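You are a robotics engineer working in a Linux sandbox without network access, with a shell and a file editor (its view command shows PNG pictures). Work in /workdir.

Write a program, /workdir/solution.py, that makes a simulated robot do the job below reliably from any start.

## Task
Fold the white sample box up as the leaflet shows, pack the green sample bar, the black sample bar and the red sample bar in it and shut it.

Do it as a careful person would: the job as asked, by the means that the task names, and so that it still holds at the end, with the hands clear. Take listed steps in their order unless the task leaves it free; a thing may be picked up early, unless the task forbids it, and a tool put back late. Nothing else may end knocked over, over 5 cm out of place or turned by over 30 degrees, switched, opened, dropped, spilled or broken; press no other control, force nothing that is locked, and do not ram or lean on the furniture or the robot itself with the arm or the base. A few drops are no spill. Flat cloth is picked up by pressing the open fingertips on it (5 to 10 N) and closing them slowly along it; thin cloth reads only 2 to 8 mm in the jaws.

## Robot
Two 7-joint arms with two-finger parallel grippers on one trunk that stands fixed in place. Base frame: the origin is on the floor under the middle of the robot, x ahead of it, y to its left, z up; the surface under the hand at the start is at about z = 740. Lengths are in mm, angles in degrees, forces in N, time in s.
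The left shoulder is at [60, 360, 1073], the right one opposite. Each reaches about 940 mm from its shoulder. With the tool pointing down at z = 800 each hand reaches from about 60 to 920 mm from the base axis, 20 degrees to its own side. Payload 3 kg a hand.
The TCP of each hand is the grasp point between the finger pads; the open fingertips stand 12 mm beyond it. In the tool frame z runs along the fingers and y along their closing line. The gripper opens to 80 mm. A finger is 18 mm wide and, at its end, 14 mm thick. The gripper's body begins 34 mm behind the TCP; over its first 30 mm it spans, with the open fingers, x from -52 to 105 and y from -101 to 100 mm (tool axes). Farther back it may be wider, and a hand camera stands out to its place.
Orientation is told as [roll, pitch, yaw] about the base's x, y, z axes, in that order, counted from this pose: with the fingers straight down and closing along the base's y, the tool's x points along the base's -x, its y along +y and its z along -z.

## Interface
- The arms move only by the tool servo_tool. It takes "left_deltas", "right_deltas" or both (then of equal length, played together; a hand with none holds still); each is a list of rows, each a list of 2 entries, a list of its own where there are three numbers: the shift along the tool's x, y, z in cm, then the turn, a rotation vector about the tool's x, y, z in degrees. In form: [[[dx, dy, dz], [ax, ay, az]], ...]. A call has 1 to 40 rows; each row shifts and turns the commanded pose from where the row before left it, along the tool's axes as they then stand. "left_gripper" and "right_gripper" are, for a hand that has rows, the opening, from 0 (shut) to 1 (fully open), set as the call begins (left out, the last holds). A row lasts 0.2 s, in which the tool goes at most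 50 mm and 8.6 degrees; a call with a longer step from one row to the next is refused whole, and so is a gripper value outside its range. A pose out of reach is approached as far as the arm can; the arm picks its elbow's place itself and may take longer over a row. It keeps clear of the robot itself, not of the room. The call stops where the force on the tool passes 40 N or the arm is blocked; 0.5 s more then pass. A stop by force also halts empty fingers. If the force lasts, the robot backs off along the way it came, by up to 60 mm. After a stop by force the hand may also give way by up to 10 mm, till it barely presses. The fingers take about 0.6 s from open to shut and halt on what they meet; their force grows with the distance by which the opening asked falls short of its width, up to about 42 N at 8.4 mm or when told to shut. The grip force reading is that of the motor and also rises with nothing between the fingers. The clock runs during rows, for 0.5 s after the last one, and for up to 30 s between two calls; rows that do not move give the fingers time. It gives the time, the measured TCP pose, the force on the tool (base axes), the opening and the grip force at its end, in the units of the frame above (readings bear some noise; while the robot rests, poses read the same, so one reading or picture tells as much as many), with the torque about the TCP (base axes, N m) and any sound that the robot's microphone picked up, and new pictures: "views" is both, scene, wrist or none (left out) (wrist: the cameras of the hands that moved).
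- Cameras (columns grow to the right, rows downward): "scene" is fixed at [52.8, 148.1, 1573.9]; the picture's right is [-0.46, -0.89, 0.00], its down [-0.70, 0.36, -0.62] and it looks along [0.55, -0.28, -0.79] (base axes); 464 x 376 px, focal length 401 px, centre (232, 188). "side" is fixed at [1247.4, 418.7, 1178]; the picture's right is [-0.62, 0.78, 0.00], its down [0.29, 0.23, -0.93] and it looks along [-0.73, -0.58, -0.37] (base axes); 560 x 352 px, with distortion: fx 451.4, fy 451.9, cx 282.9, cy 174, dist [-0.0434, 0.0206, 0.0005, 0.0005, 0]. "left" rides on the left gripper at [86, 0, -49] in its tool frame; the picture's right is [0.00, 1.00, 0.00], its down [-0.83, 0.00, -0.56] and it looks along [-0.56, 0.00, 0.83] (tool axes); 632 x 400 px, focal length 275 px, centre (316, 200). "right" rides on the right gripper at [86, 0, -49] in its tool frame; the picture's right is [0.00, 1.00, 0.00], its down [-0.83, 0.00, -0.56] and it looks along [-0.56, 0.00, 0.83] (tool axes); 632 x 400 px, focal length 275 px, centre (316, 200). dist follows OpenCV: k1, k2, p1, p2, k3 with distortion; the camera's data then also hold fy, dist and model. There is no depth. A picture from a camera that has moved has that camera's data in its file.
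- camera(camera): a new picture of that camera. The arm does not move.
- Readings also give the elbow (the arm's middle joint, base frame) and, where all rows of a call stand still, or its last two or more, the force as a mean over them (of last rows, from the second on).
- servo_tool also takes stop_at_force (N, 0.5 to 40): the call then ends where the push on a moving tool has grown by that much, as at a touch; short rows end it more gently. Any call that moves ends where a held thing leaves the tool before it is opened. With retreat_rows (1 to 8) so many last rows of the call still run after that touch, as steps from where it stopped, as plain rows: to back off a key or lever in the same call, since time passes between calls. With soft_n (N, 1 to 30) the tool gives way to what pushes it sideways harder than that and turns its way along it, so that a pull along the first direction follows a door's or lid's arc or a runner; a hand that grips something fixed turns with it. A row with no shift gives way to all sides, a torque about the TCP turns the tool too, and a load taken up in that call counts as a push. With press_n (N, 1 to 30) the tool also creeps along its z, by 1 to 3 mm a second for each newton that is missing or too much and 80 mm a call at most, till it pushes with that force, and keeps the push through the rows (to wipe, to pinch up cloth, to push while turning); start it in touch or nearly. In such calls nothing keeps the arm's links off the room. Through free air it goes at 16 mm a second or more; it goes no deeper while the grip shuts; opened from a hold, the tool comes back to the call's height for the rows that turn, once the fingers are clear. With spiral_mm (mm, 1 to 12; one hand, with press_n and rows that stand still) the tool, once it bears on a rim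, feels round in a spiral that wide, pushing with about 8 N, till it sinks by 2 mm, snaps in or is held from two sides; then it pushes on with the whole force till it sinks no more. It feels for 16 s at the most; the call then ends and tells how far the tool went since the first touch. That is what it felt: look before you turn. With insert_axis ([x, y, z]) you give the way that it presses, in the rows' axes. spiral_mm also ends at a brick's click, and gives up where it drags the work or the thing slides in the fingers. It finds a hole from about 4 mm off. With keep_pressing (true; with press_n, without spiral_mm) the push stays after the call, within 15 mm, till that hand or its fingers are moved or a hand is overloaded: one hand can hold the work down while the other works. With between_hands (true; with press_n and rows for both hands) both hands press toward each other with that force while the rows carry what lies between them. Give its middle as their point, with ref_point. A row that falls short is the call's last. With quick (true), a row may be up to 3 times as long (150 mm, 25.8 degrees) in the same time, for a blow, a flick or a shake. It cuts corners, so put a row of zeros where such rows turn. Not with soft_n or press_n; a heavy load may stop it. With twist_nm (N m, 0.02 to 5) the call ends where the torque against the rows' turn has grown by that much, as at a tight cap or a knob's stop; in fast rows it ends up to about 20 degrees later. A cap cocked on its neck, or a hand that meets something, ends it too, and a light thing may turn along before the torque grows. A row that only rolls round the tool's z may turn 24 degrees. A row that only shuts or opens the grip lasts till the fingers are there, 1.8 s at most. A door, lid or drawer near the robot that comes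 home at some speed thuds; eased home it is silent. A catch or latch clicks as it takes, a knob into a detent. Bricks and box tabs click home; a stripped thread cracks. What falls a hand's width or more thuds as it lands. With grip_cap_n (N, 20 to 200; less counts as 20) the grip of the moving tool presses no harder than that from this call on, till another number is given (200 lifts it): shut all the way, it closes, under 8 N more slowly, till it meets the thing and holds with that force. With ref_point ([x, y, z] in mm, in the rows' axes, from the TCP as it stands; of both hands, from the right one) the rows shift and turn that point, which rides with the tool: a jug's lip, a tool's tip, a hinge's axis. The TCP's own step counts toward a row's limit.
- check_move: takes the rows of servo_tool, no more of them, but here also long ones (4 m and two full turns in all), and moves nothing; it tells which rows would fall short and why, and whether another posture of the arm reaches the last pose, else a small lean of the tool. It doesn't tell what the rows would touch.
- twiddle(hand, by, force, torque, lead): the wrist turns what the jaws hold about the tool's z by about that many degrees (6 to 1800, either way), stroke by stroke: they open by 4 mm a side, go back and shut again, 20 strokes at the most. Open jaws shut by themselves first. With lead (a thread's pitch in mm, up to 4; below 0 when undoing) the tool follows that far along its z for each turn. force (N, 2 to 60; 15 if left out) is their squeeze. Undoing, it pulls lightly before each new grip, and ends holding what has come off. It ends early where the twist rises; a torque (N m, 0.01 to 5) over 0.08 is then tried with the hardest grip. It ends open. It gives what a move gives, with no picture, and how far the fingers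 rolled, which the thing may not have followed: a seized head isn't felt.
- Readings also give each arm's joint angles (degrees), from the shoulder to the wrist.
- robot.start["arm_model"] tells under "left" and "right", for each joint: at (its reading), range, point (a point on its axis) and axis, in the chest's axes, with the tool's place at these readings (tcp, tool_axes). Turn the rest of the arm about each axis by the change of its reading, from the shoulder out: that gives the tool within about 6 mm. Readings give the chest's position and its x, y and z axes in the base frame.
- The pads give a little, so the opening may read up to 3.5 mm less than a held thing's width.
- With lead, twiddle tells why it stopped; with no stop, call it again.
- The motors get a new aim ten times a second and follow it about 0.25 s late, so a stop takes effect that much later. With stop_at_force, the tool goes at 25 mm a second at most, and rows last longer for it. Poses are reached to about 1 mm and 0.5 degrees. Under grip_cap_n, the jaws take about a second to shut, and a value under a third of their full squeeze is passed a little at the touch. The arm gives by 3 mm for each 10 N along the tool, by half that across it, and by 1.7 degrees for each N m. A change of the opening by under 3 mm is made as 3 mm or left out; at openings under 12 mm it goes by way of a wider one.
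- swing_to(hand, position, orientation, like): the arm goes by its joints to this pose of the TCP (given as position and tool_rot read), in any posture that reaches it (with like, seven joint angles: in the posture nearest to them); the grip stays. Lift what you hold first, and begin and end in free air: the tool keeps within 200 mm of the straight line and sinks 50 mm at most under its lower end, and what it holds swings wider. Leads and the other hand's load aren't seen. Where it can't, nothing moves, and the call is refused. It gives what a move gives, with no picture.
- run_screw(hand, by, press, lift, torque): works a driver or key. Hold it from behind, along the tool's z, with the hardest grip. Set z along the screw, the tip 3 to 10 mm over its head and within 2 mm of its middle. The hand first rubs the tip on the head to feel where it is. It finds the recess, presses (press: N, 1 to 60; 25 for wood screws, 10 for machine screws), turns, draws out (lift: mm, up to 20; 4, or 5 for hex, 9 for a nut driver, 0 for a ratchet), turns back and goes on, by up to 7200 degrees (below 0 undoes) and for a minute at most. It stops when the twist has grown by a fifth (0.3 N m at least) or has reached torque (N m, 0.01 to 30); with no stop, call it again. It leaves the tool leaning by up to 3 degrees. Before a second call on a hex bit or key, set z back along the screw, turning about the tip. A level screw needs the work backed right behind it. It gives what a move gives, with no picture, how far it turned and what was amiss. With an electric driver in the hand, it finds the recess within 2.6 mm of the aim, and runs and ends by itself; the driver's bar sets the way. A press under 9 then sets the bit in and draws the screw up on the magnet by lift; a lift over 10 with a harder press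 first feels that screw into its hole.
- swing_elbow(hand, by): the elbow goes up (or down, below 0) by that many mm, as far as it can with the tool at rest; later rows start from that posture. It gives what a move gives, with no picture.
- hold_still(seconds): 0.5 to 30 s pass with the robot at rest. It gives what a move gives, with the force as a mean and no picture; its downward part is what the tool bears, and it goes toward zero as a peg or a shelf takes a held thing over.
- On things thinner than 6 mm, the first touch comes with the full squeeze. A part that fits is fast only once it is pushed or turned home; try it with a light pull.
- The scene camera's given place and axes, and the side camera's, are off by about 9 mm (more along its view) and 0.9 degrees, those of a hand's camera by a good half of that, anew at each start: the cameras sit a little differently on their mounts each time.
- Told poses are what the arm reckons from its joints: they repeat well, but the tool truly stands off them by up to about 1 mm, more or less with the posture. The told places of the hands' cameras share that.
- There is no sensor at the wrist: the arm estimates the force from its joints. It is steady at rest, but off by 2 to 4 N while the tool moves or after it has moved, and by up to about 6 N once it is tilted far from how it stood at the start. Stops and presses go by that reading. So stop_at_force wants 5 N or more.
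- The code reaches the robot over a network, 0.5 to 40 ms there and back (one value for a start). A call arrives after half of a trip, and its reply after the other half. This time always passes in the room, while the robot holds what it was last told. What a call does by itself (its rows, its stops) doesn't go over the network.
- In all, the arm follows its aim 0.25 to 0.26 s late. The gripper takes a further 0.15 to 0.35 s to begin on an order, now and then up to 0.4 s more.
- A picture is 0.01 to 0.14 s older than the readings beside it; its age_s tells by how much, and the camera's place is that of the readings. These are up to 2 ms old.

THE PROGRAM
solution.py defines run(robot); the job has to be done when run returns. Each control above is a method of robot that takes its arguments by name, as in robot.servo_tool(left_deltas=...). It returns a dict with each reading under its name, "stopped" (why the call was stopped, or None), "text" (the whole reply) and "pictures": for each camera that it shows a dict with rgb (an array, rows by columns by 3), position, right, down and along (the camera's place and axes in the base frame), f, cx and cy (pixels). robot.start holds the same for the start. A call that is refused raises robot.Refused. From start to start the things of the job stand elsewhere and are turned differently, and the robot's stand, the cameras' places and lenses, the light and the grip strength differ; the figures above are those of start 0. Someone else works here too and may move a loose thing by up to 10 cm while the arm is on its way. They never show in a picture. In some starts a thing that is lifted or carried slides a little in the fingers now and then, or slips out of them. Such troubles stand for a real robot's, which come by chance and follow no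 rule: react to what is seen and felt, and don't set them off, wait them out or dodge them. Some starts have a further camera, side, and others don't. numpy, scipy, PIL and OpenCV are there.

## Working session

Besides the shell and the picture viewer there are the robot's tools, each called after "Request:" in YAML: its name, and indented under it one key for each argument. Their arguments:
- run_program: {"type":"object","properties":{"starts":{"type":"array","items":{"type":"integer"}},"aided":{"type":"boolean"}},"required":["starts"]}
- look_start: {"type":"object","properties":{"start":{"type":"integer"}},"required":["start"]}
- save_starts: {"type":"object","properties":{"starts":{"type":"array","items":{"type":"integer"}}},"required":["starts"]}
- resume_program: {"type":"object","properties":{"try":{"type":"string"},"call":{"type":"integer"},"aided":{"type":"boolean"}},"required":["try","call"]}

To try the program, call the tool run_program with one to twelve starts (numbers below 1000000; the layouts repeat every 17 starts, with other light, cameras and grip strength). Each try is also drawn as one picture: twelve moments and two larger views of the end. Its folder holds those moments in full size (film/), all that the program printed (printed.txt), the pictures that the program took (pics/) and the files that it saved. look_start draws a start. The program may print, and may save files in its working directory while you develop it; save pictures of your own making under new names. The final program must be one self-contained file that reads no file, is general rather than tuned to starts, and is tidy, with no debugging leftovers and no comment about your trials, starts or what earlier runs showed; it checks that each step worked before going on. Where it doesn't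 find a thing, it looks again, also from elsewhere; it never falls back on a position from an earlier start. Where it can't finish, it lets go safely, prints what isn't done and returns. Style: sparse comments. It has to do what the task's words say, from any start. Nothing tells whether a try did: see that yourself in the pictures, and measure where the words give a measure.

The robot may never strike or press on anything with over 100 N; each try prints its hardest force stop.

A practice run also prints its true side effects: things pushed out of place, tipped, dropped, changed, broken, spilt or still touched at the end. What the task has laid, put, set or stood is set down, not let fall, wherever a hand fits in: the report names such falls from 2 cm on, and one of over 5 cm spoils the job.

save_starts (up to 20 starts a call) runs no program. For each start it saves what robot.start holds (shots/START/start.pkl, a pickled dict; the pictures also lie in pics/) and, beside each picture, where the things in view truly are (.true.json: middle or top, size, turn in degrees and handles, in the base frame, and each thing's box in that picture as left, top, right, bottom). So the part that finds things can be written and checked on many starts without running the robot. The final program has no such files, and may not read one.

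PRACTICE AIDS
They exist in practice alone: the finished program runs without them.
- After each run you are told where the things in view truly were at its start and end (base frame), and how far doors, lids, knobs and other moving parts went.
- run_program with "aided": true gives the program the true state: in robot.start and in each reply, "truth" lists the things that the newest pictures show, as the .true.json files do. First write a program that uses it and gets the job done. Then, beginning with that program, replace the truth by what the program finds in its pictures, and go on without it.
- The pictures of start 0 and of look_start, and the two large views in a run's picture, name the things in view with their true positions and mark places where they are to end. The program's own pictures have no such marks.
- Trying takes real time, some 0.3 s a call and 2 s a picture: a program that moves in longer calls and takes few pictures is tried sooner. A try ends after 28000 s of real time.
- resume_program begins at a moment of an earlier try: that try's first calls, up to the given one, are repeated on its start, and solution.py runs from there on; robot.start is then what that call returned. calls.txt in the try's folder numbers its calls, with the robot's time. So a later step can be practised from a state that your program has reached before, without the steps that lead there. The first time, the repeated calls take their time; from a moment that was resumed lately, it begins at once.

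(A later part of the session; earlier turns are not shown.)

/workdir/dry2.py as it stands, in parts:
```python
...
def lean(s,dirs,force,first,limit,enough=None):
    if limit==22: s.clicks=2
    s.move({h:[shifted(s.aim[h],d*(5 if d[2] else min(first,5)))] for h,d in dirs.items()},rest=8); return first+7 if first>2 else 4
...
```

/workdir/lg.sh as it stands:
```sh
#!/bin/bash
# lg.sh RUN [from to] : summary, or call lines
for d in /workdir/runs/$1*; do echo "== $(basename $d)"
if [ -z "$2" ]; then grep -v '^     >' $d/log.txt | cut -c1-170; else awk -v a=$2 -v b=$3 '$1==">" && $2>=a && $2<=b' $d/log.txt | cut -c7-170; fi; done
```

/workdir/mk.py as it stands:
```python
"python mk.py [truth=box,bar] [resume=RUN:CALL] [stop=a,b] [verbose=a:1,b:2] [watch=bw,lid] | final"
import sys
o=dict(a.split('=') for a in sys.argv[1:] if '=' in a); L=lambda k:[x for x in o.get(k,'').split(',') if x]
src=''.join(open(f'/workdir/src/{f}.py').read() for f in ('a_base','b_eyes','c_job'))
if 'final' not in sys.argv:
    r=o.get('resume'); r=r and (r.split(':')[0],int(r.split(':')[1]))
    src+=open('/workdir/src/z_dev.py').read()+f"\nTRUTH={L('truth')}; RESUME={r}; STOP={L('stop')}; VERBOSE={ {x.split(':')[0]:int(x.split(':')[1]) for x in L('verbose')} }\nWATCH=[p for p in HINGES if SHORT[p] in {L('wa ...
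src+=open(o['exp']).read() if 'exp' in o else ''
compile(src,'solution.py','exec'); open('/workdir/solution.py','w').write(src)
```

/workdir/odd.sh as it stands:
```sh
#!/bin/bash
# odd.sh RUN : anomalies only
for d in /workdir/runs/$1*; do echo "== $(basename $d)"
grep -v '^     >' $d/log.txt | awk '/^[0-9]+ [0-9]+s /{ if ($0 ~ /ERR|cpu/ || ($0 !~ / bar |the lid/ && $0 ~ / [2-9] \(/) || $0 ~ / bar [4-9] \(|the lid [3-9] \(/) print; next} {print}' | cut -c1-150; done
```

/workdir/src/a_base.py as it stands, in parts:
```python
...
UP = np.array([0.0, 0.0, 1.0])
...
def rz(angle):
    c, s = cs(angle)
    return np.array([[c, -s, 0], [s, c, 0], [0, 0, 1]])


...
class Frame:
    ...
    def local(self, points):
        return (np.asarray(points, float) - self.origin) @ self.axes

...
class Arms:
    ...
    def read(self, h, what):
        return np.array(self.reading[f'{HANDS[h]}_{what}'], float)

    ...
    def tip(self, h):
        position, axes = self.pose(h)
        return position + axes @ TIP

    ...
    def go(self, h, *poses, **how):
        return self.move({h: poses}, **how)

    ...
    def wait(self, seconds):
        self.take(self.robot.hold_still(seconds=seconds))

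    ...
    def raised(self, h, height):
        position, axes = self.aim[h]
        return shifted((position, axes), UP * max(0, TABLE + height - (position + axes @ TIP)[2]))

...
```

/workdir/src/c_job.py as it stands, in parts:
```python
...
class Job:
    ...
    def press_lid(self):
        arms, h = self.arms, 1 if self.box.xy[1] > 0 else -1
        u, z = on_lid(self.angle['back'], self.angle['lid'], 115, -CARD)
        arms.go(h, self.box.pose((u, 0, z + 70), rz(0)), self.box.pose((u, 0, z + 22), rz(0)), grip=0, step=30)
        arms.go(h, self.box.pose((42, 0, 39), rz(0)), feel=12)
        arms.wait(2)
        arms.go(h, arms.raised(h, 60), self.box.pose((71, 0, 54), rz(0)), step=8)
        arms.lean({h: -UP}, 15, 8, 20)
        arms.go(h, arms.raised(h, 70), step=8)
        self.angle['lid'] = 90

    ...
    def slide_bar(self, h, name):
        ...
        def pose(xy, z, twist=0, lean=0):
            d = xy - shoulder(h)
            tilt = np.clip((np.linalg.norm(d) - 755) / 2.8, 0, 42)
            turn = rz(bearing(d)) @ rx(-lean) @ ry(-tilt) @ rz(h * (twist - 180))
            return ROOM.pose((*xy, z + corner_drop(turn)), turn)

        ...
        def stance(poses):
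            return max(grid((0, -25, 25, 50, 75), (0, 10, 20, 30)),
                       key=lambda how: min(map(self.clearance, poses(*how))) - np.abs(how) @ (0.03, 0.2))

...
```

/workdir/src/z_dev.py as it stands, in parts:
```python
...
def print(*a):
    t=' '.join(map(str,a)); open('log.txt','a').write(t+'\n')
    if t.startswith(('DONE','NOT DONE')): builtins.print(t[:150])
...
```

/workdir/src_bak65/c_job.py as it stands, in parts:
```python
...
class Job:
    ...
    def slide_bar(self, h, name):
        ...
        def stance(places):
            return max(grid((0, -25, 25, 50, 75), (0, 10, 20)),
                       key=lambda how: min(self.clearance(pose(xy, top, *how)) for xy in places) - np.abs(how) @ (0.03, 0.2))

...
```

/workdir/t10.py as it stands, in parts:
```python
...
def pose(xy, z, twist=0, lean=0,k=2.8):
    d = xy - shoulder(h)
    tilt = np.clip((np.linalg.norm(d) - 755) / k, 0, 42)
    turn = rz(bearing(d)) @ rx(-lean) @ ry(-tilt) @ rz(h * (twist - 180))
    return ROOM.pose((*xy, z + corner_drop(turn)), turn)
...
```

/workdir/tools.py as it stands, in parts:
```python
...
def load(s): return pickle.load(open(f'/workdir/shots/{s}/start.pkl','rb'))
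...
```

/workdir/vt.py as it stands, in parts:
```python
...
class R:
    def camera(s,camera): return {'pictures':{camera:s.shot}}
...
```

```bash
cd /workdir && python - <<'E'
p='src/c_job.py'; s=open(p).read()
a="tilt = np.clip((np.linalg.norm(d) - 755) / 2.8, 0, 42)"
assert a in s
s=s.replace(a,"tilt = np.interp(np.linalg.norm(d), (755, 875, 910), (0, 35, 52))").replace("(0, 10, 20, 30))","(0, 10, 20))")
open(p,'w').write(s)
E
python dry2.py 7,9,13,4,12,0,1,8,10,11,15 8 2>&1 | grep -E "^start|leaf|bar'" | cut -c1-200; python mk.py
```

```text
start 7 time 688 calls 263
   ('he black bar', 'j4') (50, (-1, 'slide_bar', 634))
   (' the red bar', 'leaf') (10, ('block', 'slide_bar', 639))
start 9 time 694 calls 270
   (' the red bar', 'leaf') (21, ('block', 'slide_bar', 634))
start 13 time 700 calls 270
   ('ng up a side', 'leaf') (22, ('cam', 'drag', 228))
   ('he black bar', 'j4') (49, (-1, 'slide_bar', 634))
   (' the red bar', 'leaf') (24, ('body', 'slide_bar', 639))
start 4 time 694 calls 270
start 12 time 674 calls 263
   ('ng up a side', 'leaf') (24, ('body', 'lift_edge', 282))
   (' the red bar', 'leaf') (17, ('body', 'carry_bar', 690))
   ('ting the lid', 'leaf') (21, ('cam', 'lower_lid', 502))
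start 0 time 692 calls 270
start 1 time 696 calls 270
   ('ting the lid', 'leaf') (23, ('cam', 'lower_lid', 502))
start 8 time 693 calls 270
   (' the red bar', 'leaf') (23, ('body', 'carry_bar', 698))
start 10 time 693 calls 270
   ('he black bar', 'leaf') (20, ('cam', 'carry_bar', 692))
start 11 time 696 calls 270
start 15 time 694 calls 270
```

Request:
run_program:
  starts: [24,26,29,30,17,19]
  aided: true

```text
start 24: the program ran to its end; ended at 978 s after 431 calls; force stops 0; side effects: none; picture: runs/065_start24/film.png
truly, at the start (base frame, mm): white sample box middle [616.0, -84.0, 742.0], turned 77.0 degrees; green sample bar middle [857.0, 57.0, 749.0], turned 177.0 degrees; white sample box inside top [615.0, -84.0, 743.0], turned 77.0 degrees; black sample bar middle [883.0, -52.0, 749.0], turned 169.0 degrees; red sample bar middle [895.0, -209.0, 749.0], turned -14.0 degrees; sample box leaflet middle [622.0, -346.0, 873.0], turned -173.0 degrees; white sample box right back ear middle [547.0, 52.0, 741.0], turned to 0.0 degrees (shut 90.0, open 0.0); white sample box left side middle [590.0, -200.0, 742.0], turned to 0.0 degrees (shut 90.0, open 0.0); white sample box right side middle [642.0, 31.0, 742.0], turned to 0.0 degrees (shut 90.0, open 0.0); white sample box left front ear middle [688.0, -221.0, 742.0], turned to -0.0 degrees (shut 90.0, open 0.0); white sample box right lid wing middle [451.0, 64.0, 742.0], turned to 0.0 degrees (shut 90.0, open 0.0); white sample box left back ear middle [495.0, -178.0, 741.0], turned to 0.0 degrees (shut 90.0, open 0.0); white sample box right front ear middle [740.0, 9.0, 742.0], turned to -0.0 degrees (shut 90.0, open 0.0); white sample box left lid wing middle [403.0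, -147.0, 742.0], turned to 0.0 degrees (shut 90.0, open 0.0); white sample box back wall middle [520.0, -63.0, 741.0], turned to 0.0 degrees (shut 90.0, open 0.0); white sample box front wall middle [712.0, -106.0, 742.0], turned to -0.0 degrees (shut 90.0, open 0.0)
truly, at the end (base frame, mm): white sample box middle [547.0, 55.0, 741.0], turned 91.0 degrees; green sample bar middle [543.0, 113.0, 752.0], turned 91.0 degrees; white sample box inside top [546.0, 55.0, 743.0], turned 91.0 degrees; black sample bar middle [543.0, -8.0, 752.0], turned -89.0 degrees; red sample bar middle [544.0, 54.0, 752.0], turned 91.0 degrees; white sample box wall top middle [621.0, 55.0, 785.0], turned to 77.5 degrees (shut 90.0, open 0.0); white sample box right lid wing middle [544.0, 147.0, 765.0], turned to 87.4 degrees (shut 90.0, open 0.0); white sample box left lid wing middle [546.0, -38.0, 765.0], turned to 87.4 degrees (shut 90.0, open 0.0); white sample box right side middle [546.0, 151.0, 763.0], turned to 89.4 degrees (shut 90.0, open 0.0); white sample box left side middle [549.0, -42.0, 763.0], turned to 89.5 degrees (shut 90.0, open 0.0); white sample box right front ear middle [620.0, 125.0, 763.0], turned to 89.5 degrees (shut 90.0, open 0.0); white sample box left front ear middle [622.0, -14.0, 763.0], turned to 89.5 degrees (shut 90.0, open 0.0); white sample box lid middle [543.0, 55.0, 781.0], turned to 92.0 degrees (shut 90.0, open 0.0); white sample box inner wall middle [617.0, 55.0, 765.0], turned to 101.3 degrees (shut 90.0, open 0.0); white sample box front wall middle [624.0, 56.0, 763.0], turned to 89.5 degrees (shut 90.0, open 0.0); white sample box left back ear middle [476.0, -19.0, 763.0], turned to 92.3 degrees (shut 90.0, open 0.0)
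truly, parts that move: white sample box right back ear turns from 90 (shut) to 0 (open) degrees: 0 at the start, 0 to 155.8 on the way, 91.2 at the end; white sample box left side turns from 90 (shut) to 0 (open) degrees: 0 at the start, 0 to 130.8 on the way, 89.5 at the end; white sample box right side turns from 90 (shut) to 0 (open) degrees: 0 at the start, -0.1 to 132.7 on the way, 89.4 at the end; white sample box left front ear turns from 90 (shut) to 0 (open) degrees: -0 at the start, -0 to 140.1 on the way, 89.5 at the end; white sample box right lid wing turns from 90 (shut) to 0 (open) degrees: 0 at the start, -0.4 to 92.3 on the way, 87.4 at the end; white sample box left back ear turns from 90 (shut) to 0 (open) degrees: 0 at the start, 0 to 158.4 on the way, 92.3 at the end; white sample box right front ear turns from 90 (shut) to 0 (open) degrees: -0 at the start, -0 to 140.7 on the way, 89.5 at the end; white sample box left lid wing turns from 90 (shut) to 0 (open) degrees: 0 at the start, 0 to 92.3 on the way, 87.4 at the end
DONE 978

start 26: the program ran to its end; ended at 1026 s after 451 calls; force stops 0; side effects: none; picture: runs/065_start26/film.png
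truly, at the start (base frame, mm): white sample box middle [578.0, -132.0, 741.0], turned 101.0 degrees; green sample bar middle [801.0, 41.0, 749.0], turned 77.0 degrees; white sample box inside top [576.0, -132.0, 743.0], turned 101.0 degrees; black sample bar middle [830.0, -33.0, 749.0], turned 86.0 degrees; red sample bar middle [820.0, -295.0, 749.0], turned 172.0 degrees; sample box leaflet middle [544.0, -394.0, 873.0], turned -172.0 degrees; white sample box left back ear middle [506.0, -267.0, 741.0], turned to 0.0 degrees (shut 90.0, open 0.0); white sample box left lid wing middle [409.0, -277.0, 741.0], turned to 0.0 degrees (shut 90.0, open 0.0); white sample box left side middle [602.0, -248.0, 741.0], turned to 0.0 degrees (shut 90.0, open 0.0); white sample box right side middle [555.0, -16.0, 741.0], turned to 0.0 degrees (shut 90.0, open 0.0); white sample box right front ear middle [653.0, 4.0, 741.0], turned to -0.0 degrees (shut 90.0, open 0.0); white sample box lid middle [391.0, -170.0, 741.0], turned to 0.0 degrees (shut 90.0, open 0.0); white sample box back wall middle [482.0, -151.0, 741.0], turned to -0.0 degrees (shut 90.0, open 0.0); white sample box right back ear middle [459.0, -36.0, 741.0], turned to 0.0 degrees (shut 90.0, open 0.0); white sample box lid flap middle [304.0, -187.0, 741.0], turned to 0.0 degrees (shut 90.0, open 0.0); white sample box left front ear middle [700.0, -228.0, 741.0], turned to -0.0 degrees (shut 90.0, open 0.0)
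truly, at the end (base frame, mm): white sample box middle [551.0, 4.0, 741.0], turned 89.0 degrees; green sample bar middle [547.0, 72.0, 752.0], turned 89.0 degrees; white sample box inside top [549.0, 4.0, 743.0], turned 89.0 degrees; black sample bar middle [547.0, -55.0, 752.0], turned 89.0 degrees; red sample bar middle [546.0, 4.0, 752.0], turned -91.0 degrees; white sample box wall top middle [625.0, 4.0, 785.0], turned to 78.9 degrees (shut 90.0, open 0.0); white sample box right lid wing middle [549.0, 97.0, 765.0], turned to 87.4 degrees (shut 90.0, open 0.0); white sample box right side middle [552.0, 101.0, 763.0], turned to 89.5 degrees (shut 90.0, open 0.0); white sample box left lid wing middle [547.0, -88.0, 765.0], turned to 87.4 degrees (shut 90.0, open 0.0); white sample box left side middle [550.0, -92.0, 763.0], turned to 89.4 degrees (shut 90.0, open 0.0); white sample box right front ear middle [625.0, 73.0, 763.0], turned to 89.5 degrees (shut 90.0, open 0.0); white sample box left front ear middle [624.0, -66.0, 763.0], turned to 89.5 degrees (shut 90.0, open 0.0); white sample box lid middle [546.0, 4.0, 781.0], turned to 92.3 degrees (shut 90.0, open 0.0); white sample box inner wall middle [621.0, 4.0, 765.0], turned to 99.9 degrees (shut 90.0, open 0.0); white sample box front wall middle [628.0, 4.0, 763.0], turned to 89.4 degrees (shut 90.0, open 0.0); white sample box right back ear middle [479.0, 77.0, 763.0], turned to 91.3 degrees (shut 90.0, open 0.0)
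truly, parts that move: white sample box left back ear turns from 90 (shut) to 0 (open) degrees: 0 at the start, 0 to 156.4 on the way, 91 at the end; white sample box left lid wing turns from 90 (shut) to 0 (open) degrees: 0 at the start, 0 to 91.5 on the way, 87.4 at the end; white sample box left side turns from 90 (shut) to 0 (open) degrees: 0 at the start, 0 to 133.6 on the way, 89.4 at the end; white sample box right side turns from 90 (shut) to 0 (open) degrees: 0 at the start, -0.7 to 132.8 on the way, 89.5 at the end; white sample box right front ear turns from 90 (shut) to 0 (open) degrees: -0 at the start, -0 to 140.3 on the way, 89.5 at the end; white sample box lid turns from 90 (shut) to 0 (open) degrees: 0 at the start, -0.1 to 92.3 on the way, 92.3 at the end; white sample box back wall turns from 90 (shut) to 0 (open) degrees: -0 at the start, -0.6 to 90.6 on the way, 90.5 at the end; white sample box right back ear turns from 90 (shut) to 0 (open) degrees: 0 at the start, 0 to 157.4 on the way, 91.3 at the end
DONE 1026

start 29: the program ran to its end; ended at 976 s after 432 calls; force stops 0; side effects: none; picture: runs/065_start29/film.png
truly, at the start (base frame, mm): white sample box middle [559.0, -104.0, 741.0], turned 89.0 degrees; green sample bar middle [775.0, -4.0, 749.0], turned 137.0 degrees; white sample box inside top [557.0, -104.0, 743.0], turned 89.0 degrees; black sample bar middle [821.0, -178.0, 749.0], turned -106.0 degrees; red sample bar middle [827.0, -312.0, 749.0], turned 0.0 degrees; sample box leaflet middle [519.0, -410.0, 873.0], turned 178.0 degrees; white sample box left back ear middle [459.0, -220.0, 741.0], turned to 0.0 degrees (shut 90.0, open 0.0); white sample box right back ear middle [463.0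, 15.0, 741.0], turned to 0.0 degrees (shut 90.0, open 0.0); white sample box left side middle [557.0, -222.0, 741.0], turned to 0.0 degrees (shut 90.0, open 0.0); white sample box right side middle [561.0, 14.0, 741.0], turned to 0.0 degrees (shut 90.0, open 0.0); white sample box left lid wing middle [363.0, -209.0, 741.0], turned to 0.0 degrees (shut 90.0, open 0.0); white sample box right lid wing middle [366.0, 7.0, 741.0], turned to 0.0 degrees (shut 90.0, open 0.0); white sample box back wall middle [460.0, -102.0, 741.0], turned to -0.0 degrees (shut 90.0, open 0.0); white sample box left front ear middle [657.0, -224.0, 741.0], turned to -0.0 degrees (shut 90.0, open 0.0); white sample box right front ear middle [661.0, 12.0, 741.0], turned to -0.0 degrees (shut 90.0, open 0.0); white sample box lid middle [367.0, -101.0, 741.0], turned to 0.0 degrees (shut 90.0, open 0.0)
truly, at the end (base frame, mm): white sample box middle [548.0, -42.0, 741.0], turned 90.0 degrees; green sample bar middle [538.0, 21.0, 752.0], turned -89.0 degrees; white sample box inside top [546.0, -42.0, 743.0], turned 90.0 degrees; black sample bar middle [545.0, -101.0, 752.0], turned -89.0 degrees; red sample bar middle [545.0, -41.0, 752.0], turned 90.0 degrees; white sample box wall top middle [621.0, -42.0, 785.0], turned to 80.2 degrees (shut 90.0, open 0.0); white sample box right lid wing middle [545.0, 50.0, 765.0], turned to 87.4 degrees (shut 90.0, open 0.0); white sample box left lid wing middle [545.0, -135.0, 765.0], turned to 87.4 degrees (shut 90.0, open 0.0); white sample box right side middle [547.0, 54.0, 763.0], turned to 89.5 degrees (shut 90.0, open 0.0); white sample box left side middle [548.0, -139.0, 763.0], turned to 89.5 degrees (shut 90.0, open 0.0); white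 sample box right front ear middle [621.0, 27.0, 763.0], turned to 89.5 degrees (shut 90.0, open 0.0); white sample box left front ear middle [621.0, -112.0, 763.0], turned to 89.5 degrees (shut 90.0, open 0.0); white sample box lid middle [543.0, -43.0, 781.0], turned to 92.2 degrees (shut 90.0, open 0.0); white sample box inner wall middle [617.0, -42.0, 765.0], turned to 98.7 degrees (shut 90.0, open 0.0); sample box leaflet middle [519.0, -410.0, 873.0], turned 178.0 degrees; white sample box front wall middle [625.0, -42.0, 763.0], turned to 89.4 degrees (shut 90.0, open 0.0)
truly, parts that move: white sample box left back ear turns from 90 (shut) to 0 (open) degrees: 0 at the start, 0 to 156.5 on the way, 91.4 at the end; white sample box right back ear turns from 90 (shut) to 0 (open) degrees: 0 at the start, 0 to 158.6 on the way, 92.3 at the end; white sample box left side turns from 90 (shut) to 0 (open) degrees: 0 at the start, 0 to 133 on the way, 89.5 at the end; white sample box right side turns from 90 (shut) to 0 (open) degrees: 0 at the start, -0.3 to 133.8 on the way, 89.5 at the end; white sample box left lid wing turns from 90 (shut) to 0 (open) degrees: 0 at the start, 0 to 100.6 on the way, 87.4 at the end; white sample box right lid wing turns from 90 (shut) to 0 (open) degrees: 0 at the start, -0.9 to 91.7 on the way, 87.4 at the end; white sample box back wall turns from 90 (shut) to 0 (open) degrees: -0 at the start, -0.4 to 90.7 on the way, 90.5 at the end; white sample box left front ear turns from 90 (shut) to 0 (open) degrees: -0 at the start, -0 to 138.4 on the way, 89.5 at the end
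DONE 975

start 30: the program ran to its end; ended at 944 s after 415 calls; force stops 0; side effects: none; picture: runs/065_start30/film.png
truly, at the start (base frame, mm): white sample box middle [619.0, -136.0, 741.0], turned 63.0 degrees; green sample bar middle [881.0, 57.0, 749.0], turned 37.0 degrees; white sample box inside top [617.0, -135.0, 743.0], turned 63.0 degrees; black sample bar middle [887.0, -55.0, 749.0], turned 161.0 degrees; red sample bar middle [831.0, -214.0, 749.0], turned 140.0 degrees; sample box leaflet middle [573.0, -401.0, 873.0], turned 180.0 degrees; white sample box right lid wing middle [494.0, 48.0, 742.0], turned to 0.0 degrees (shut 90.0, open 0.0); white sample box right back ear middle [585.0, 13.0, 741.0], turned to 0.0 degrees (shut 90.0, open 0.0); white sample box left side middle [566.0, -241.0, 741.0], turned to -0.0 degrees (shut 90.0, open 0.0); white sample box left front ear middle [655.0, -286.0, 741.0], turned to -0.0 degrees (shut 90.0, open 0.0); white sample box right side middle [672.0, -30.0, 741.0], turned to 0.0 degrees (shut 90.0, open 0.0); white sample box front wall middle [707.0, -180.0, 742.0], turned to 0.0 degrees (shut 90.0, open 0.0); white sample box left back ear middle [479.0, -197.0, 741.0], turned to 0.0 degrees (shut 90.0, open 0.0); white sample box wall top middle [729.0, -191.0, 742.0], turned to -0.0 degrees (shut 90.0, open 0.0); white sample box inner wall middle [751.0, -202.0, 742.0], turned to -0.0 degrees (shut 90.0, open 0.0); white sample box lid middle [448.0, -50.0, 742.0], turned to 0.0 degrees (shut 90.0, open 0.0)
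truly, at the end (base frame, mm): white sample box middle [553.0, 58.0, 741.0], turned 90.0 degrees; green sample bar middle [551.0, 119.0, 752.0], turned -89.0 degrees; white sample box inside top [551.0, 58.0, 743.0], turned 90.0 degrees; black sample bar middle [550.0, -2.0, 752.0], turned -90.0 degrees; red sample bar middle [546.0, 58.0, 752.0], turned -90.0 degrees; white sample box wall top middle [626.0, 59.0, 785.0], turned to 78.6 degrees (shut 90.0, open 0.0); white sample box left lid wing middle [550.0, -34.0, 765.0], turned to 87.4 degrees (shut 90.0, open 0.0); white sample box left side middle [553.0, -38.0, 763.0], turned to 89.4 degrees (shut 90.0, open 0.0); white sample box right lid wing middle [549.0, 151.0, 765.0], turned to 87.4 degrees (shut 90.0, open 0.0); white sample box left front ear middle [626.0, -11.0, 763.0], turned to 89.5 degrees (shut 90.0, open 0.0); white sample box right side middle [552.0, 155.0, 763.0], turned to 89.4 degrees (shut 90.0, open 0.0); white sample box right front ear middle [626.0, 129.0, 763.0], turned to 89.5 degrees (shut 90.0, open 0.0); white sample box lid middle [548.0, 58.0, 781.0], turned to 92.2 degrees (shut 90.0, open 0.0); white sample box inner wall middle [622.0, 59.0, 765.0], turned to 100.3 degrees (shut 90.0, open 0.0); white sample box left back ear middle [480.0, -14.0, 763.0], turned to 91.3 degrees (shut 90.0, open 0.0); white sample box front wall middle [629.0, 59.0, 763.0], turned to 89.5 degrees (shut 90.0, open 0.0)
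truly, parts that move: white sample box right lid wing turns from 90 (shut) to 0 (open) degrees: 0 at the start, -1.9 to 90.1 on the way, 87.4 at the end; white sample box right back ear turns from 90 (shut) to 0 (open) degrees: 0 at the start, 0 to 155.1 on the way, 90.6 at the end; white sample box left side turns from 90 (shut) to 0 (open) degrees: -0 at the start, -0 to 132.2 on the way, 89.4 at the end; white sample box left front ear turns from 90 (shut) to 0 (open) degrees: -0 at the start, -0 to 140.6 on the way, 89.5 at the end; white sample box right side turns from 90 (shut) to 0 (open) degrees: 0 at the start, -0.2 to 133.8 on the way, 89.4 at the end; white sample box front wall turns from 90 (shut) to 0 (open) degrees: 0 at the start, -0.5 to 90.6 on the way, 89.5 at the end; white sample box left back ear turns from 90 (shut) to 0 (open) degrees: 0 at the start, 0 to 156.7 on the way, 91.3 at the end; white sample box wall top turns from 90 (shut) to 0 (open) degrees: -0 at the start, -0.1 to 90.8 on the way, 78.6 at the end
DONE 944

start 17: the program ran to its end; ended at 967 s after 420 calls; force stops 0; side effects: none; picture: runs/065_start17/film.png
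truly, at the start (base frame, mm): white sample box middle [585.0, -111.0, 741.0], turned 81.0 degrees; green sample bar middle [807.0, 24.0, 749.0], turned -118.0 degrees; white sample box inside top [584.0, -111.0, 743.0], turned 81.0 degrees; black sample bar middle [825.0, -121.0, 749.0], turned -166.0 degrees; red sample bar middle [829.0, -229.0, 749.0], turned -4.0 degrees; sample box leaflet middle [538.0, -405.0, 873.0], turned -177.0 degrees; white sample box left back ear middle [470.0, -212.0, 741.0], turned to 0.0 degrees (shut 90.0, open 0.0); white sample box left lid wing middle [377.0, -187.0, 741.0], turned to 0.0 degrees (shut 90.0, open 0.0); white sample box left side middle [567.0, -228.0, 741.0], turned to 0.0 degrees (shut 90.0, open 0.0); white sample box back wall middle [488.0, -95.0, 741.0], turned to -0.0 degrees (shut 90.0, open 0.0); white sample box lid middle [396.0, -81.0, 741.0], turned to 0.0 degrees (shut 90.0, open 0.0); white sample box left front ear middle [666.0, -243.0, 741.0], turned to -0.0 degrees (shut 90.0, open 0.0); white sample box lid flap middle [309.0, -67.0, 741.0], turned to 0.0 degrees (shut 90.0, open 0.0); white sample box right side middle [604.0, 6.0, 741.0], turned to 0.0 degrees (shut 90.0, open 0.0); white sample box right back ear middle [507.0, 21.0, 741.0], turned to 0.0 degrees (shut 90.0, open 0.0); white sample box front wall middle [682.0, -126.0, 741.0], turned to -0.0 degrees (shut 90.0, open 0.0)
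truly, at the end (base frame, mm): white sample box middle [549.0, 8.0, 741.0], turned 91.0 degrees; green sample bar middle [544.0, 66.0, 752.0], turned -89.0 degrees; white sample box inside top [548.0, 8.0, 743.0], turned 91.0 degrees; black sample bar middle [547.0, -56.0, 752.0], turned -89.0 degrees; red sample bar middle [544.0, 7.0, 752.0], turned 91.0 degrees; white sample box wall top middle [623.0, 9.0, 785.0], turned to 80.7 degrees (shut 90.0, open 0.0); white sample box left lid wing middle [549.0, -85.0, 765.0], turned to 87.4 degrees (shut 90.0, open 0.0); white sample box right lid wing middle [545.0, 100.0, 765.0], turned to 87.4 degrees (shut 90.0, open 0.0); white sample box left side middle [551.0, -89.0, 763.0], turned to 89.4 degrees (shut 90.0, open 0.0); white sample box right side middle [547.0, 104.0, 763.0], turned to 89.4 degrees (shut 90.0, open 0.0); white sample box right front ear middle [621.0, 79.0, 763.0], turned to 89.5 degrees (shut 90.0, open 0.0); white sample box left front ear middle [624.0, -60.0, 763.0], turned to 89.5 degrees (shut 90.0, open 0.0); white sample box lid middle [545.0, 7.0, 782.0], turned to 91.9 degrees (shut 90.0, open 0.0); white sample box inner wall middle [619.0, 9.0, 765.0], turned to 98.3 degrees (shut 90.0, open 0.0); white sample box front wall middle [626.0, 9.0, 763.0], turned to 89.4 degrees (shut 90.0, open 0.0); white sample box left back ear middle [478.0, -66.0, 763.0], turned to 91.2 degrees (shut 90.0, open 0.0)
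truly, parts that move: white sample box left back ear turns from 90 (shut) to 0 (open) degrees: 0 at the start, 0 to 156.8 on the way, 91.2 at the end; white sample box left lid wing turns from 90 (shut) to 0 (open) degrees: 0 at the start, 0 to 90.1 on the way, 87.4 at the end; white sample box left side turns from 90 (shut) to 0 (open) degrees: 0 at the start, 0 to 132.7 on the way, 89.4 at the end; white sample box back wall turns from 90 (shut) to 0 (open) degrees: -0 at the start, -0.4 to 90.6 on the way, 90.5 at the end; white sample box lid turns from 90 (shut) to 0 (open) degrees: 0 at the start, -2.3 to 91.9 on the way, 91.9 at the end; white sample box left front ear turns from 90 (shut) to 0 (open) degrees: -0 at the start, -0 to 139.9 on the way, 89.5 at the end; white sample box lid flap turns from 90 (shut) to 0 (open) degrees: 0 at the start, 0 to 169.8 on the way, 99.8 at the end; white sample box right side turns from 90 (shut) to 0 (open) degrees: 0 at the start, -1.4 to 134 on the way, 89.4 at the end
DONE 967

start 19: the program ran to its end; ended at 940 s after 409 calls; force stops 0; side effects: none; picture: runs/065_start19/film.png
truly, at the start (base frame, mm): white sample box middle [540.0, -101.0, 741.0], turned 83.0 degrees; green sample bar middle [797.0, -16.0, 749.0], turned 24.0 degrees; white sample box inside top [539.0, -101.0, 743.0], turned 83.0 degrees; black sample bar middle [808.0, -171.0, 749.0], turned 154.0 degrees; red sample bar middle [790.0, -282.0, 749.0], turned 138.0 degrees; white sample box right side middle [554.0, 16.0, 741.0], turned to 0.0 degrees (shut 90.0, open 0.0); white sample box right back ear middle [457.0, 27.0, 741.0], turned to 0.0 degrees (shut 90.0, open 0.0); sample box leaflet middle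 [523.0, -491.0, 873.0], turned 172.0 degrees; white sample box right front ear middle [654.0, 4.0, 741.0], turned to -0.0 degrees (shut 90.0, open 0.0); white sample box right lid wing middle [360.0, 29.0, 741.0], turned to 0.0 degrees (shut 90.0, open 0.0); white sample box left side middle [527.0, -218.0, 741.0], turned to 0.0 degrees (shut 90.0, open 0.0); white sample box back wall middle [443.0, -90.0, 741.0], turned to -0.0 degrees (shut 90.0, open 0.0); white sample box left back ear middle [430.0, -207.0, 741.0], turned to 0.0 degrees (shut 90.0, open 0.0); white sample box left front ear middle [626.0, -230.0, 741.0], turned to -0.0 degrees (shut 90.0, open 0.0); white sample box front wall middle [638.0, -113.0, 741.0], turned to -0.0 degrees (shut 90.0, open 0.0); white sample box lid middle [350.0, -79.0, 741.0], turned to 0.0 degrees (shut 90.0, open 0.0)
truly, at the end (base frame, mm): white sample box middle [550.0, -39.0, 741.0], turned 90.0 degrees; green sample bar middle [547.0, 19.0, 752.0], turned 90.0 degrees; white sample box inside top [548.0, -39.0, 743.0], turned 90.0 degrees; black sample bar middle [544.0, -107.0, 752.0], turned -90.0 degrees; red sample bar middle [547.0, -40.0, 752.0], turned -89.0 degrees; white sample box wall top middle [623.0, -39.0, 785.0], turned to 79.0 degrees (shut 90.0, open 0.0); white sample box right lid wing middle [546.0, 53.0, 765.0], turned to 87.4 degrees (shut 90.0, open 0.0); white sample box left lid wing middle [548.0, -132.0, 765.0], turned to 87.4 degrees (shut 90.0, open 0.0); white sample box right side middle [549.0, 57.0, 763.0], turned to 89.4 degrees (shut 90.0, open 0.0); white sample box right front ear middle [623.0, 31.0, 763.0], turned to 89.5 degrees (shut 90.0, open 0.0); white sample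 box left side middle [550.0, -136.0, 763.0], turned to 89.5 degrees (shut 90.0, open 0.0); white sample box left front ear middle [624.0, -108.0, 763.0], turned to 89.5 degrees (shut 90.0, open 0.0); white sample box lid middle [545.0, -39.0, 781.0], turned to 92.2 degrees (shut 90.0, open 0.0); white sample box inner wall middle [619.0, -39.0, 765.0], turned to 99.9 degrees (shut 90.0, open 0.0); white sample box front wall middle [626.0, -39.0, 763.0], turned to 89.4 degrees (shut 90.0, open 0.0); white sample box lid flap middle [612.0, -39.0, 761.0], turned to 99.9 degrees (shut 90.0, open 0.0)
truly, parts that move: white sample box right side turns from 90 (shut) to 0 (open) degrees: 0 at the start, -1.7 to 133.3 on the way, 89.4 at the end; white sample box right back ear turns from 90 (shut) to 0 (open) degrees: 0 at the start, 0 to 155.4 on the way, 90.9 at the end; white sample box right front ear turns from 90 (shut) to 0 (open) degrees: -0 at the start, -0 to 137 on the way, 89.5 at the end; white sample box right lid wing turns from 90 (shut) to 0 (open) degrees: 0 at the start, -1.3 to 92.3 on the way, 87.4 at the end; white sample box left side turns from 90 (shut) to 0 (open) degrees: 0 at the start, 0 to 135.3 on the way, 89.5 at the end; white sample box back wall turns from 90 (shut) to 0 (open) degrees: -0 at the start, -0.8 to 90.7 on the way, 90.5 at the end; white sample box left back ear turns from 90 (shut) to 0 (open) degrees: 0 at the start, -2 to 157.4 on the way, 91.7 at the end; white sample box left front ear turns from 90 (shut) to 0 (open) degrees: -0 at the start, -2 to 139.5 on the way, 89.5 at the end
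DONE 940
```

```bash
cd /workdir; ./odd.sh 065 | grep -v "held thing left"
```

```text
== 065_start17
314 745s the back wall 2 (546,5,1) bw=42  
320 759s the back wall 2 (546,5,1)   
405 934s the lid 1 (549,8,1) bw=88 lid=76 w+=87 w-=87 ERR lf-20 
DONE 967
== 065_start19
395 906s the lid 1 (549,-39,0) bw=88 lid=76 w+=87 w-=87 ERR lf-21 w++9 
   ! 397 stopped in row 2 (right hand): the force on the tool changed by as muc
409 940s the lid 2 (550,-39,0) lid=92 ERR lf-35 w+-9 w--8 
DONE 940
== 065_start24
packing the red bar: the bar has moved
398 908s the red bar 4 (544,55,0) iw=98  
416 944s the lid 1 (547,55,1) iw=101 bw=88 lid=76 w+=87 w-=87 ERR lf-21 w++9 
431 978s the lid 2 (547,55,1) lid=92 lf=65 ERR w+-9 
DONE 978
== 065_start26
273 642s up the flap 2 (580,3,-1) lf=100  
   ! 439 stopped in row 2 (left hand): the force on the tool changed by as much
DONE 1026
== 065_start29
288 672s up a wing 2 (580,-52,-2) w-=52  
   bar error 354 black None [753.0, -154.0, 749.0] 0
packing the black bar: the bar has moved
417 942s the lid 1 (547,-43,0) bw=88 lid=76 w+=87 w-=87 ERR lf-21 
432 975s the lid 2 (548,-42,0) lid=92 lf=66 ERR w+-10 w--8 
DONE 975
== 065_start30
401 912s the lid 1 (552,59,0) bw=87 lid=77 w+=87 w-=87 ERR lf-23 w++9 
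415 944s the lid 2 (553,58,0) lid=92 lf=66 ERR w++8 
DONE 944
```

View /workdir/runs/065_start24/film.png

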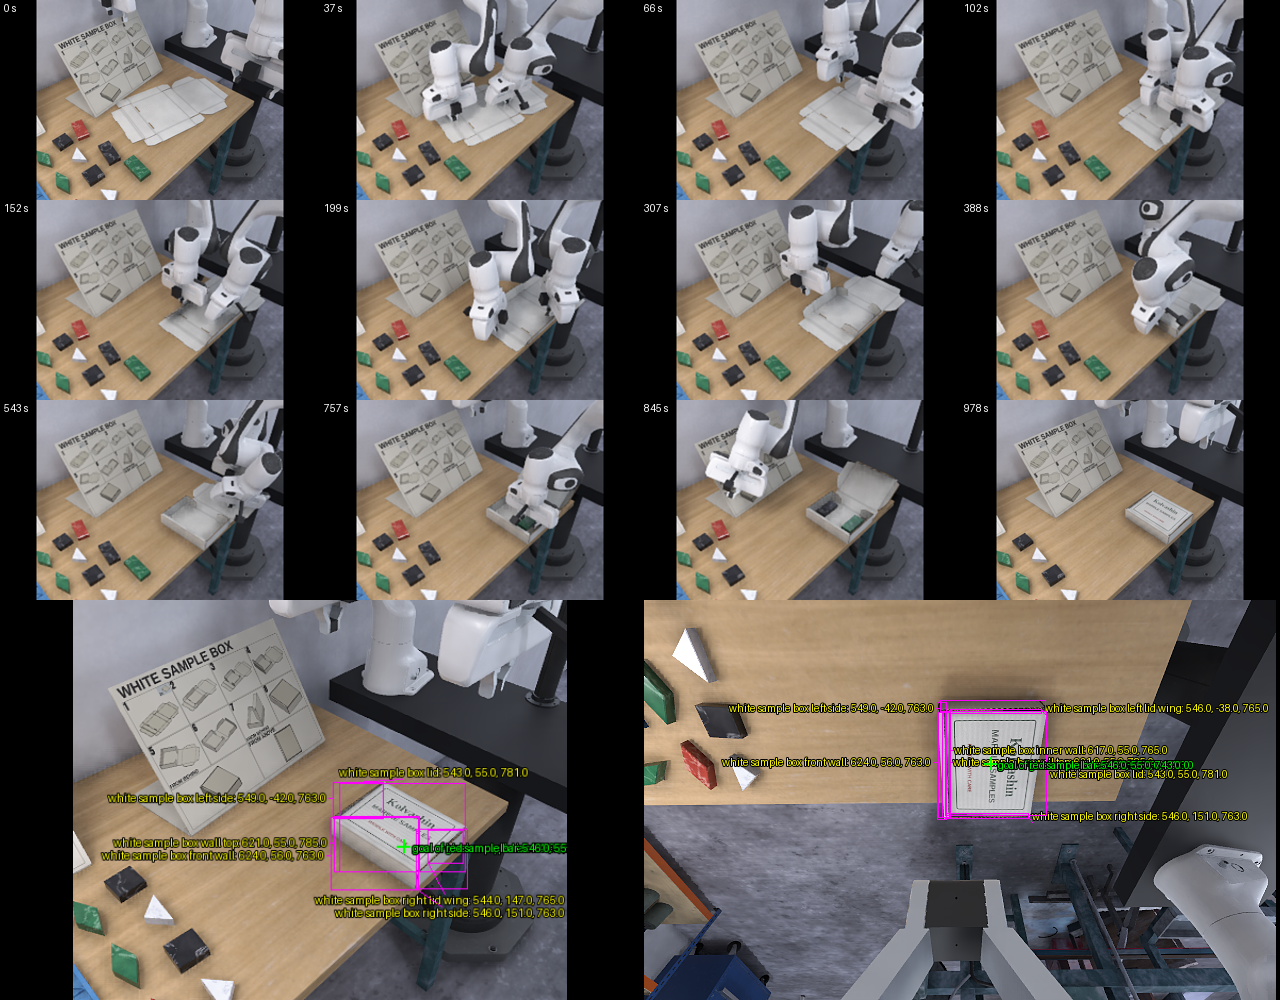

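```bash
cd /workdir && cat > wt.py <<'E'
import pickle,glob,sys
for d in sorted(sum([glob.glob(f'runs/{r}_*') for r in sys.argv[1:]],[])):
    L=pickle.load(open(d+'/looks.pkl','rb')); o=[]; last=None
    for l in L:
        t=l['truth'].get('white sample box wall top')
        if t and t['now']>60 and (last is None or abs(t['now']-last)>.35): last=t['now']; o.append(f"{l['doing'].split()[-1 if 'bar' not in l['doing'] else -2]}={last:.1f}")
    print(d[5:],' '.join(o))
E
python wt.py 063 064 065; ./lg.sh 065_start24 399 431 | cut -c1-110
```

```text
063_start0 wall=80.5 ear=80.0
063_start10 wall=70.2 wall=81.4 ear=80.8
063_start11 wall=80.5 ear=80.1
063_start14 wall=79.8 ear=80.2 ear=80.6 wall=80.2
063_start4 
063_start5 wall=79.9 ear=79.5
064_start1 wall=80.8 ear=80.4
064_start11 wall=80.7 ear=81.1
064_start15 wall=80.0 ear=80.4 wall=79.9 lid=80.5
064_start3 wall=81.0 wall=80.5
064_start4 wall=79.9
064_start7 wall=81.1
065_start17 wall=80.2 ear=80.6 ear=80.2 lid=80.7
065_start19 wall=80.7 ear=80.2 ear=79.8 wall=79.2
065_start24 wall=80.9 ear=79.8 ear=79.1 wall=78.1 wall=77.5
065_start26 wall=81.5 ear=80.9 ear=80.5 flap=79.6 wall=78.9
065_start29 wall=80.2
065_start30 wall=81.1 ear=80.3 ear=79.7 wall=78.9
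== 065_start24
 399 lower_lid L[-206. 149. 76.] F[-0. -0. 1.] g0 R[-205. -148. 76.] F[ 0. 1. -1.] g0
 400 lower_lid L[-58. 115. 148.] F[-0. 1. -1.] g0 R[ -58. -114. 148.] F[-1. 0. -2.] g0
 401 lower_lid L[-56. 104. 147.] F[0. 5. 1.] g0 R[ -55. -103. 148.] F[-0. -4. -2.] g0
 402 lower_lid L[-56. 102. 147.] F[-1. 7. -0.] g0 R[ -54. -101. 147.] F[ 0. -4. -2.] g0
 403 lower_lid L[-55. 101. 147.] F[ 0. 9. -1.] g0 R[ -55. -101. 147.] F[-1. -8. -2.] g0
 404 lower_lid L[-55. 100. 147.] F[ 1. 10. -1.] g0 R[ -54. -100. 147.] F[-0. -9. -1.] g0
 405 lower_lid L[-55. 100. 147.] F[ 0. 13. -1.] g0 R[ -54. -100. 147.] F[ -1. -12. -1.] g0
 406 lower_lid L[ 27. 101. 66.] F[ 0. 10. 1.] g0 R[ 28. -100. 66.] F[ -1. -11. -1.] g0
 407 lower_lid L[ 27. 126. 66.] F[ 1. -1. -1.] g0 R[ 27. -125. 66.] F[ 0. 2. -2.] g0
 408 lower_lid L[ 26. 126. 175.] F[-0. 0. -2.] g0 R[ 27. -126. 176.] F[ 1. 2. -3.] g0
 409 view L[-49. 136. 281.] F[ 3. -1. -1.] g0 R[ -50. -134. 280.] F[-1. 2. 0.] g0
 410 straighten L[-49. 135. 281.] F[ 0. -0. 1.] g0 R[ -51. -134. 280.] F[-1. 2. 1.] g0
 413 view L[ 51. 135. 379.] F[2. 0. 0.] g0 R[ 49. -135. 380.] F[-0. 2. -1.] g0
 414 straighten L[ 51. 135. 379.] F[ 0. -1. -0.] g0 R[ 49. -136. 380.] F[ 1. 1. -1.] g0
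 417 press_lid L[33. -1. 98.] F[ 1. -0. -0.] g0 R[ 43. -136. 380.] F[ 1. 1. -1.] g0
 418 press_lid L[40. -1. 42.] F[-3. 1. 6.] g0 R[ 43. -136. 380.] F[ 1. 1. -1.] g0
 419 press_lid L[40. -1. 42.] F[-1. 0. 5.] g0 R[ 43. -136. 380.] F[ 1. 1. -1.] g0
 420 press_lid L[70. -1. 55.] F[ 1. -1. 0.] g0 R[ 43. -136. 380.] F[ 1. 1. -1.] g0
 421 press_lid L[71. -1. 48.] F[0. 1. 3.] g0 R[ 43. -136. 380.] F[ 1. 1. -1.] g0
 422 press_lid L[71. -1. 48.] F[-1. 2. 7.] g0 R[ 43. -136. 380.] F[ 1. 1. -1.] g0
 423 press_lid L[71. -1. 47.] F[-4. 4. 13.] g0 R[ 43. -136. 380.] F[ 1. 1. -1.] g0
 424 press_lid L[71. -1. 47.] F[-5. 4. 15.] g0 R[ 43. -136. 380.] F[ 1. 1. -1.] g0
 425 press_lid L[71. -1. 71.] F[ 1. 0. -1.] g0 R[ 44. -136. 380.] F[ 1. 1. -1.] g0
 426 view L[-48. 136. 281.] F[ 0. 0. -0.] g0 R[ -52. -134. 280.] F[1. 1. 0.] g0
 429 view L[ 53. 134. 380.] F[ 1. -0. -1.] g0 R[ 48. -137. 380.] F[-1. 2. -0.] g0
```

```bash
cd /workdir && ./lg.sh 065_start24 | grep -E "back wall"; cat > src/x_top.py <<'E'
def experiment(job,spy):
    arms=job.arms
    def wt():
        T={t['name']:t for t in spy.r.camera(camera='scene')['truth']}; spy.n+=1
        return [T.get('white sample box '+k,{}).get('now') for k in ('front wall','wall top','inner wall')]
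    print('start',wt())
    for u,v,f in ((71,0,15),(66,0,15),(66,0,22),(66,55,22),(66,-55,22),(66,0,28)):
        arms.go(1,job.box.pose((u,v,80),rz(0)),job.box.pose((u,v,54),rz(0)),grip=0,step=20)
        arms.lean({1:-UP},f,8,26); a=wt(); F=arms.read(1,'ft_force'); z=job.box.local(arms.tip(1))[2]
        arms.go(1,arms.raised(1,70),step=8); arms.wait(3)
        print(u,v,f,F,round(z,1),a,wt())
E
```

```text
283 658s the back wall 0 (543,56,-0)   
298 702s the back wall 1 (544,55,0) wt=78 bw=38  
305 715s the back wall 1 (544,55,0)   
```

```bash
cd /workdir && python mk.py resume=065_start24:305 exp=src/x_top.py
```

```text
(no output)
```

Request:
resume_program:
  try: "065_start24"
  call: 305
  aided: true

```text
start 24: the program ran to its end; ended at 799 s after 60 calls; force stops 0; side effects: none; picture: runs/066_start24/film.png
truly, at the start (base frame, mm): white sample box middle [616.0, -84.0, 742.0], turned 77.0 degrees; green sample bar middle [857.0, 57.0, 749.0], turned 177.0 degrees; white sample box inside top [615.0, -84.0, 743.0], turned 77.0 degrees; black sample bar middle [883.0, -52.0, 749.0], turned 169.0 degrees; red sample bar middle [895.0, -209.0, 749.0], turned -14.0 degrees; sample box leaflet middle [622.0, -346.0, 873.0], turned -173.0 degrees; white sample box right back ear middle [547.0, 52.0, 741.0], turned to 0.0 degrees (shut 90.0, open 0.0); white sample box left side middle [590.0, -200.0, 742.0], turned to 0.0 degrees (shut 90.0, open 0.0); white sample box right side middle [642.0, 31.0, 742.0], turned to 0.0 degrees (shut 90.0, open 0.0); white sample box left front ear middle [688.0, -221.0, 742.0], turned to -0.0 degrees (shut 90.0, open 0.0); white sample box right lid wing middle [451.0, 64.0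, 742.0], turned to 0.0 degrees (shut 90.0, open 0.0); white sample box left back ear middle [495.0, -178.0, 741.0], turned to 0.0 degrees (shut 90.0, open 0.0); white sample box right front ear middle [740.0, 9.0, 742.0], turned to -0.0 degrees (shut 90.0, open 0.0); white sample box left lid wing middle [403.0, -147.0, 742.0], turned to 0.0 degrees (shut 90.0, open 0.0); white sample box back wall middle [520.0, -63.0, 741.0], turned to 0.0 degrees (shut 90.0, open 0.0); white sample box front wall middle [712.0, -106.0, 742.0], turned to -0.0 degrees (shut 90.0, open 0.0)
truly, at the end (base frame, mm): white sample box middle [545.0, 54.0, 741.0], turned 90.0 degrees; green sample bar middle [857.0, 57.0, 749.0], turned 177.0 degrees; white sample box inside top [543.0, 54.0, 743.0], turned 90.0 degrees; black sample bar middle [883.0, -52.0, 749.0], turned 169.0 degrees; red sample bar middle [895.0, -209.0, 749.0], turned -14.0 degrees; white sample box wall top middle [618.0, 54.0, 785.0], turned to 86.8 degrees (shut 90.0, open 0.0); white sample box inner wall middle [614.0, 54.0, 764.0], turned to 92.2 degrees (shut 90.0, open 0.0); white sample box front wall middle [621.0, 54.0, 763.0], turned to 89.3 degrees (shut 90.0, open 0.0); white sample box right front ear middle [617.0, 124.0, 764.0], turned to 89.5 degrees (shut 90.0, open 0.0); white sample box left front ear middle [619.0, -15.0, 764.0], turned to 89.5 degrees (shut 90.0, open 0.0); white sample box right side middle [544.0, 151.0, 763.0], turned to 88.9 degrees (shut 90.0, open 0.0); white sample box left side middle [545.0, -43.0, 763.0], turned to 88.9 degrees (shut 90.0, open 0.0); white sample box right back ear middle [471.0, 126.0, 763.0], turned to 91.1 degrees (shut 90.0, open 0.0); white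 sample box left back ear middle [473.0, -19.0, 763.0], turned to 92.8 degrees (shut 90.0, open 0.0); white sample box back wall middle [451.0, 53.0, 755.0], turned to 38.2 degrees (shut 90.0, open 0.0); white sample box lid middle [378.0, 52.0, 812.0], turned to -0.3 degrees (shut 90.0, open 0.0)
truly, parts that move: white sample box right back ear turns from 90 (shut) to 0 (open) degrees: 0 at the start, 0 to 155.8 on the way, 91.1 at the end; white sample box left side turns from 90 (shut) to 0 (open) degrees: 0 at the start, 0 to 130.8 on the way, 88.9 at the end; white sample box right side turns from 90 (shut) to 0 (open) degrees: 0 at the start, -0.1 to 132.7 on the way, 88.9 at the end; white sample box left front ear turns from 90 (shut) to 0 (open) degrees: -0 at the start, -0 to 140.1 on the way, 89.5 at the end; white sample box right lid wing turns from 90 (shut) to 0 (open) degrees: 0 at the start, -0.4 to 92.3 on the way, 46.3 at the end; white sample box left back ear turns from 90 (shut) to 0 (open) degrees: 0 at the start, 0 to 158.4 on the way, 92.8 at the end; white sample box right front ear turns from 90 (shut) to 0 (open) degrees: -0 at the start, -0 to 140.7 on the way, 89.5 at the end; white sample box left lid wing turns from 90 (shut) to 0 (open) degrees: 0 at the start, 0 to 92.3 on the way, 46.2 at the end
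DONE 799
```

```bash
cd /workdir && ./lg.sh 066
```

```text
== 066_start24
start [None, 77.5, None]
71 0 15 [-1.  3. 14.] 47.4 [89.4, 77.5, 101.3] [89.5, 77.5, 101.3]
66 0 15 [-1.  3. 14.] 47.3 [89.4, 77.6, 101.3] [89.5, 77.6, 101.3]
66 0 22 [-3.  4. 21.] 46.8 [89.3, 81.7, 97.3] [89.4, 81.8, 97.1]
66 55 22 [-3.  2. 22.] 46.6 [89.3, 83.3, 95.7] [89.3, 83.6, 95.4]
66 -55 22 [-2.  5. 21.] 46.5 [89.3, 83.8, 95.2] [89.3, 83.8, 95.2]
66 0 28 [-3.  5. 26.] 46.3 [89.3, 86.4, 92.6] [89.3, 86.8, 92.2]
DONE 799
```

```bash
cd /workdir && python - <<'E'
p='src/c_job.py'; s=open(p).read()
a='''        arms.go(h, arms.raised(h, 60), self.box.pose((71, 0, 54), rz(0)), step=8)
        arms.lean({h: -UP}, 15, 8, 20)
'''
assert a in s
s=s.replace(a,'''        arms.go(h, arms.raised(h, 60), self.box.pose((68, 0, 54), rz(0)), step=8)
        arms.lean({h: -UP}, 28, 8, 26)  # squares the wall top
''')
open(p,'w').write(s)
E
python mk.py
for f in runs/0[3-6]*/log.txt; do grep -A1 -E "^packing.*held thing left" $f | head -3 | sed "s|^|$(dirname $f | cut -c6-) |" | cut -c1-130; done; grep -h "packing.*:" runs/06[345]*/log.txt | cut -c1-80 | sort | uniq -c
```

```text
063_start10 packing the red bar: stopped in row 8 (right hand): the held thing left the tool; the commanded pose is now the measur
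063_start10      > 430 let_go L[-33. 250. 330.] F[-1. -2. 1.] g0 R[147. -64. 61.] F[-1. -2. 0.] g40
063_start14 packing the red bar: stopped in row 11 (right hand): the held thing left the tool; the commanded pose is now the measu
063_start14      > 354 let_go L[-27. 251. 330.] F[-0. -1. -1.] g0 R[ 159. -211. 59.] F[0. 0. 0.] g26
064_start4 packing the black bar: stopped in row 4 (right hand): the held thing left the tool; the commanded pose is now the measu
064_start4      > 404 let_go L[-30. 250. 330.] F[-0. 0. -1.] g0 R[234. -74. 110.] F[ 1. 1. -1.] g0
      2 packing the black bar: no bar under the finger
      1 packing the black bar: stopped in row 4 (right hand): the held thing left the to
      1 packing the black bar: the bar has moved
      8 packing the black bar: the bar is no longer there
      1 packing the red bar: stopped in row 11 (right hand): the held thing left the too
      1 packing the red bar: stopped in row 8 (right hand): the held thing left the tool
      3 packing the red bar: the bar has moved
```

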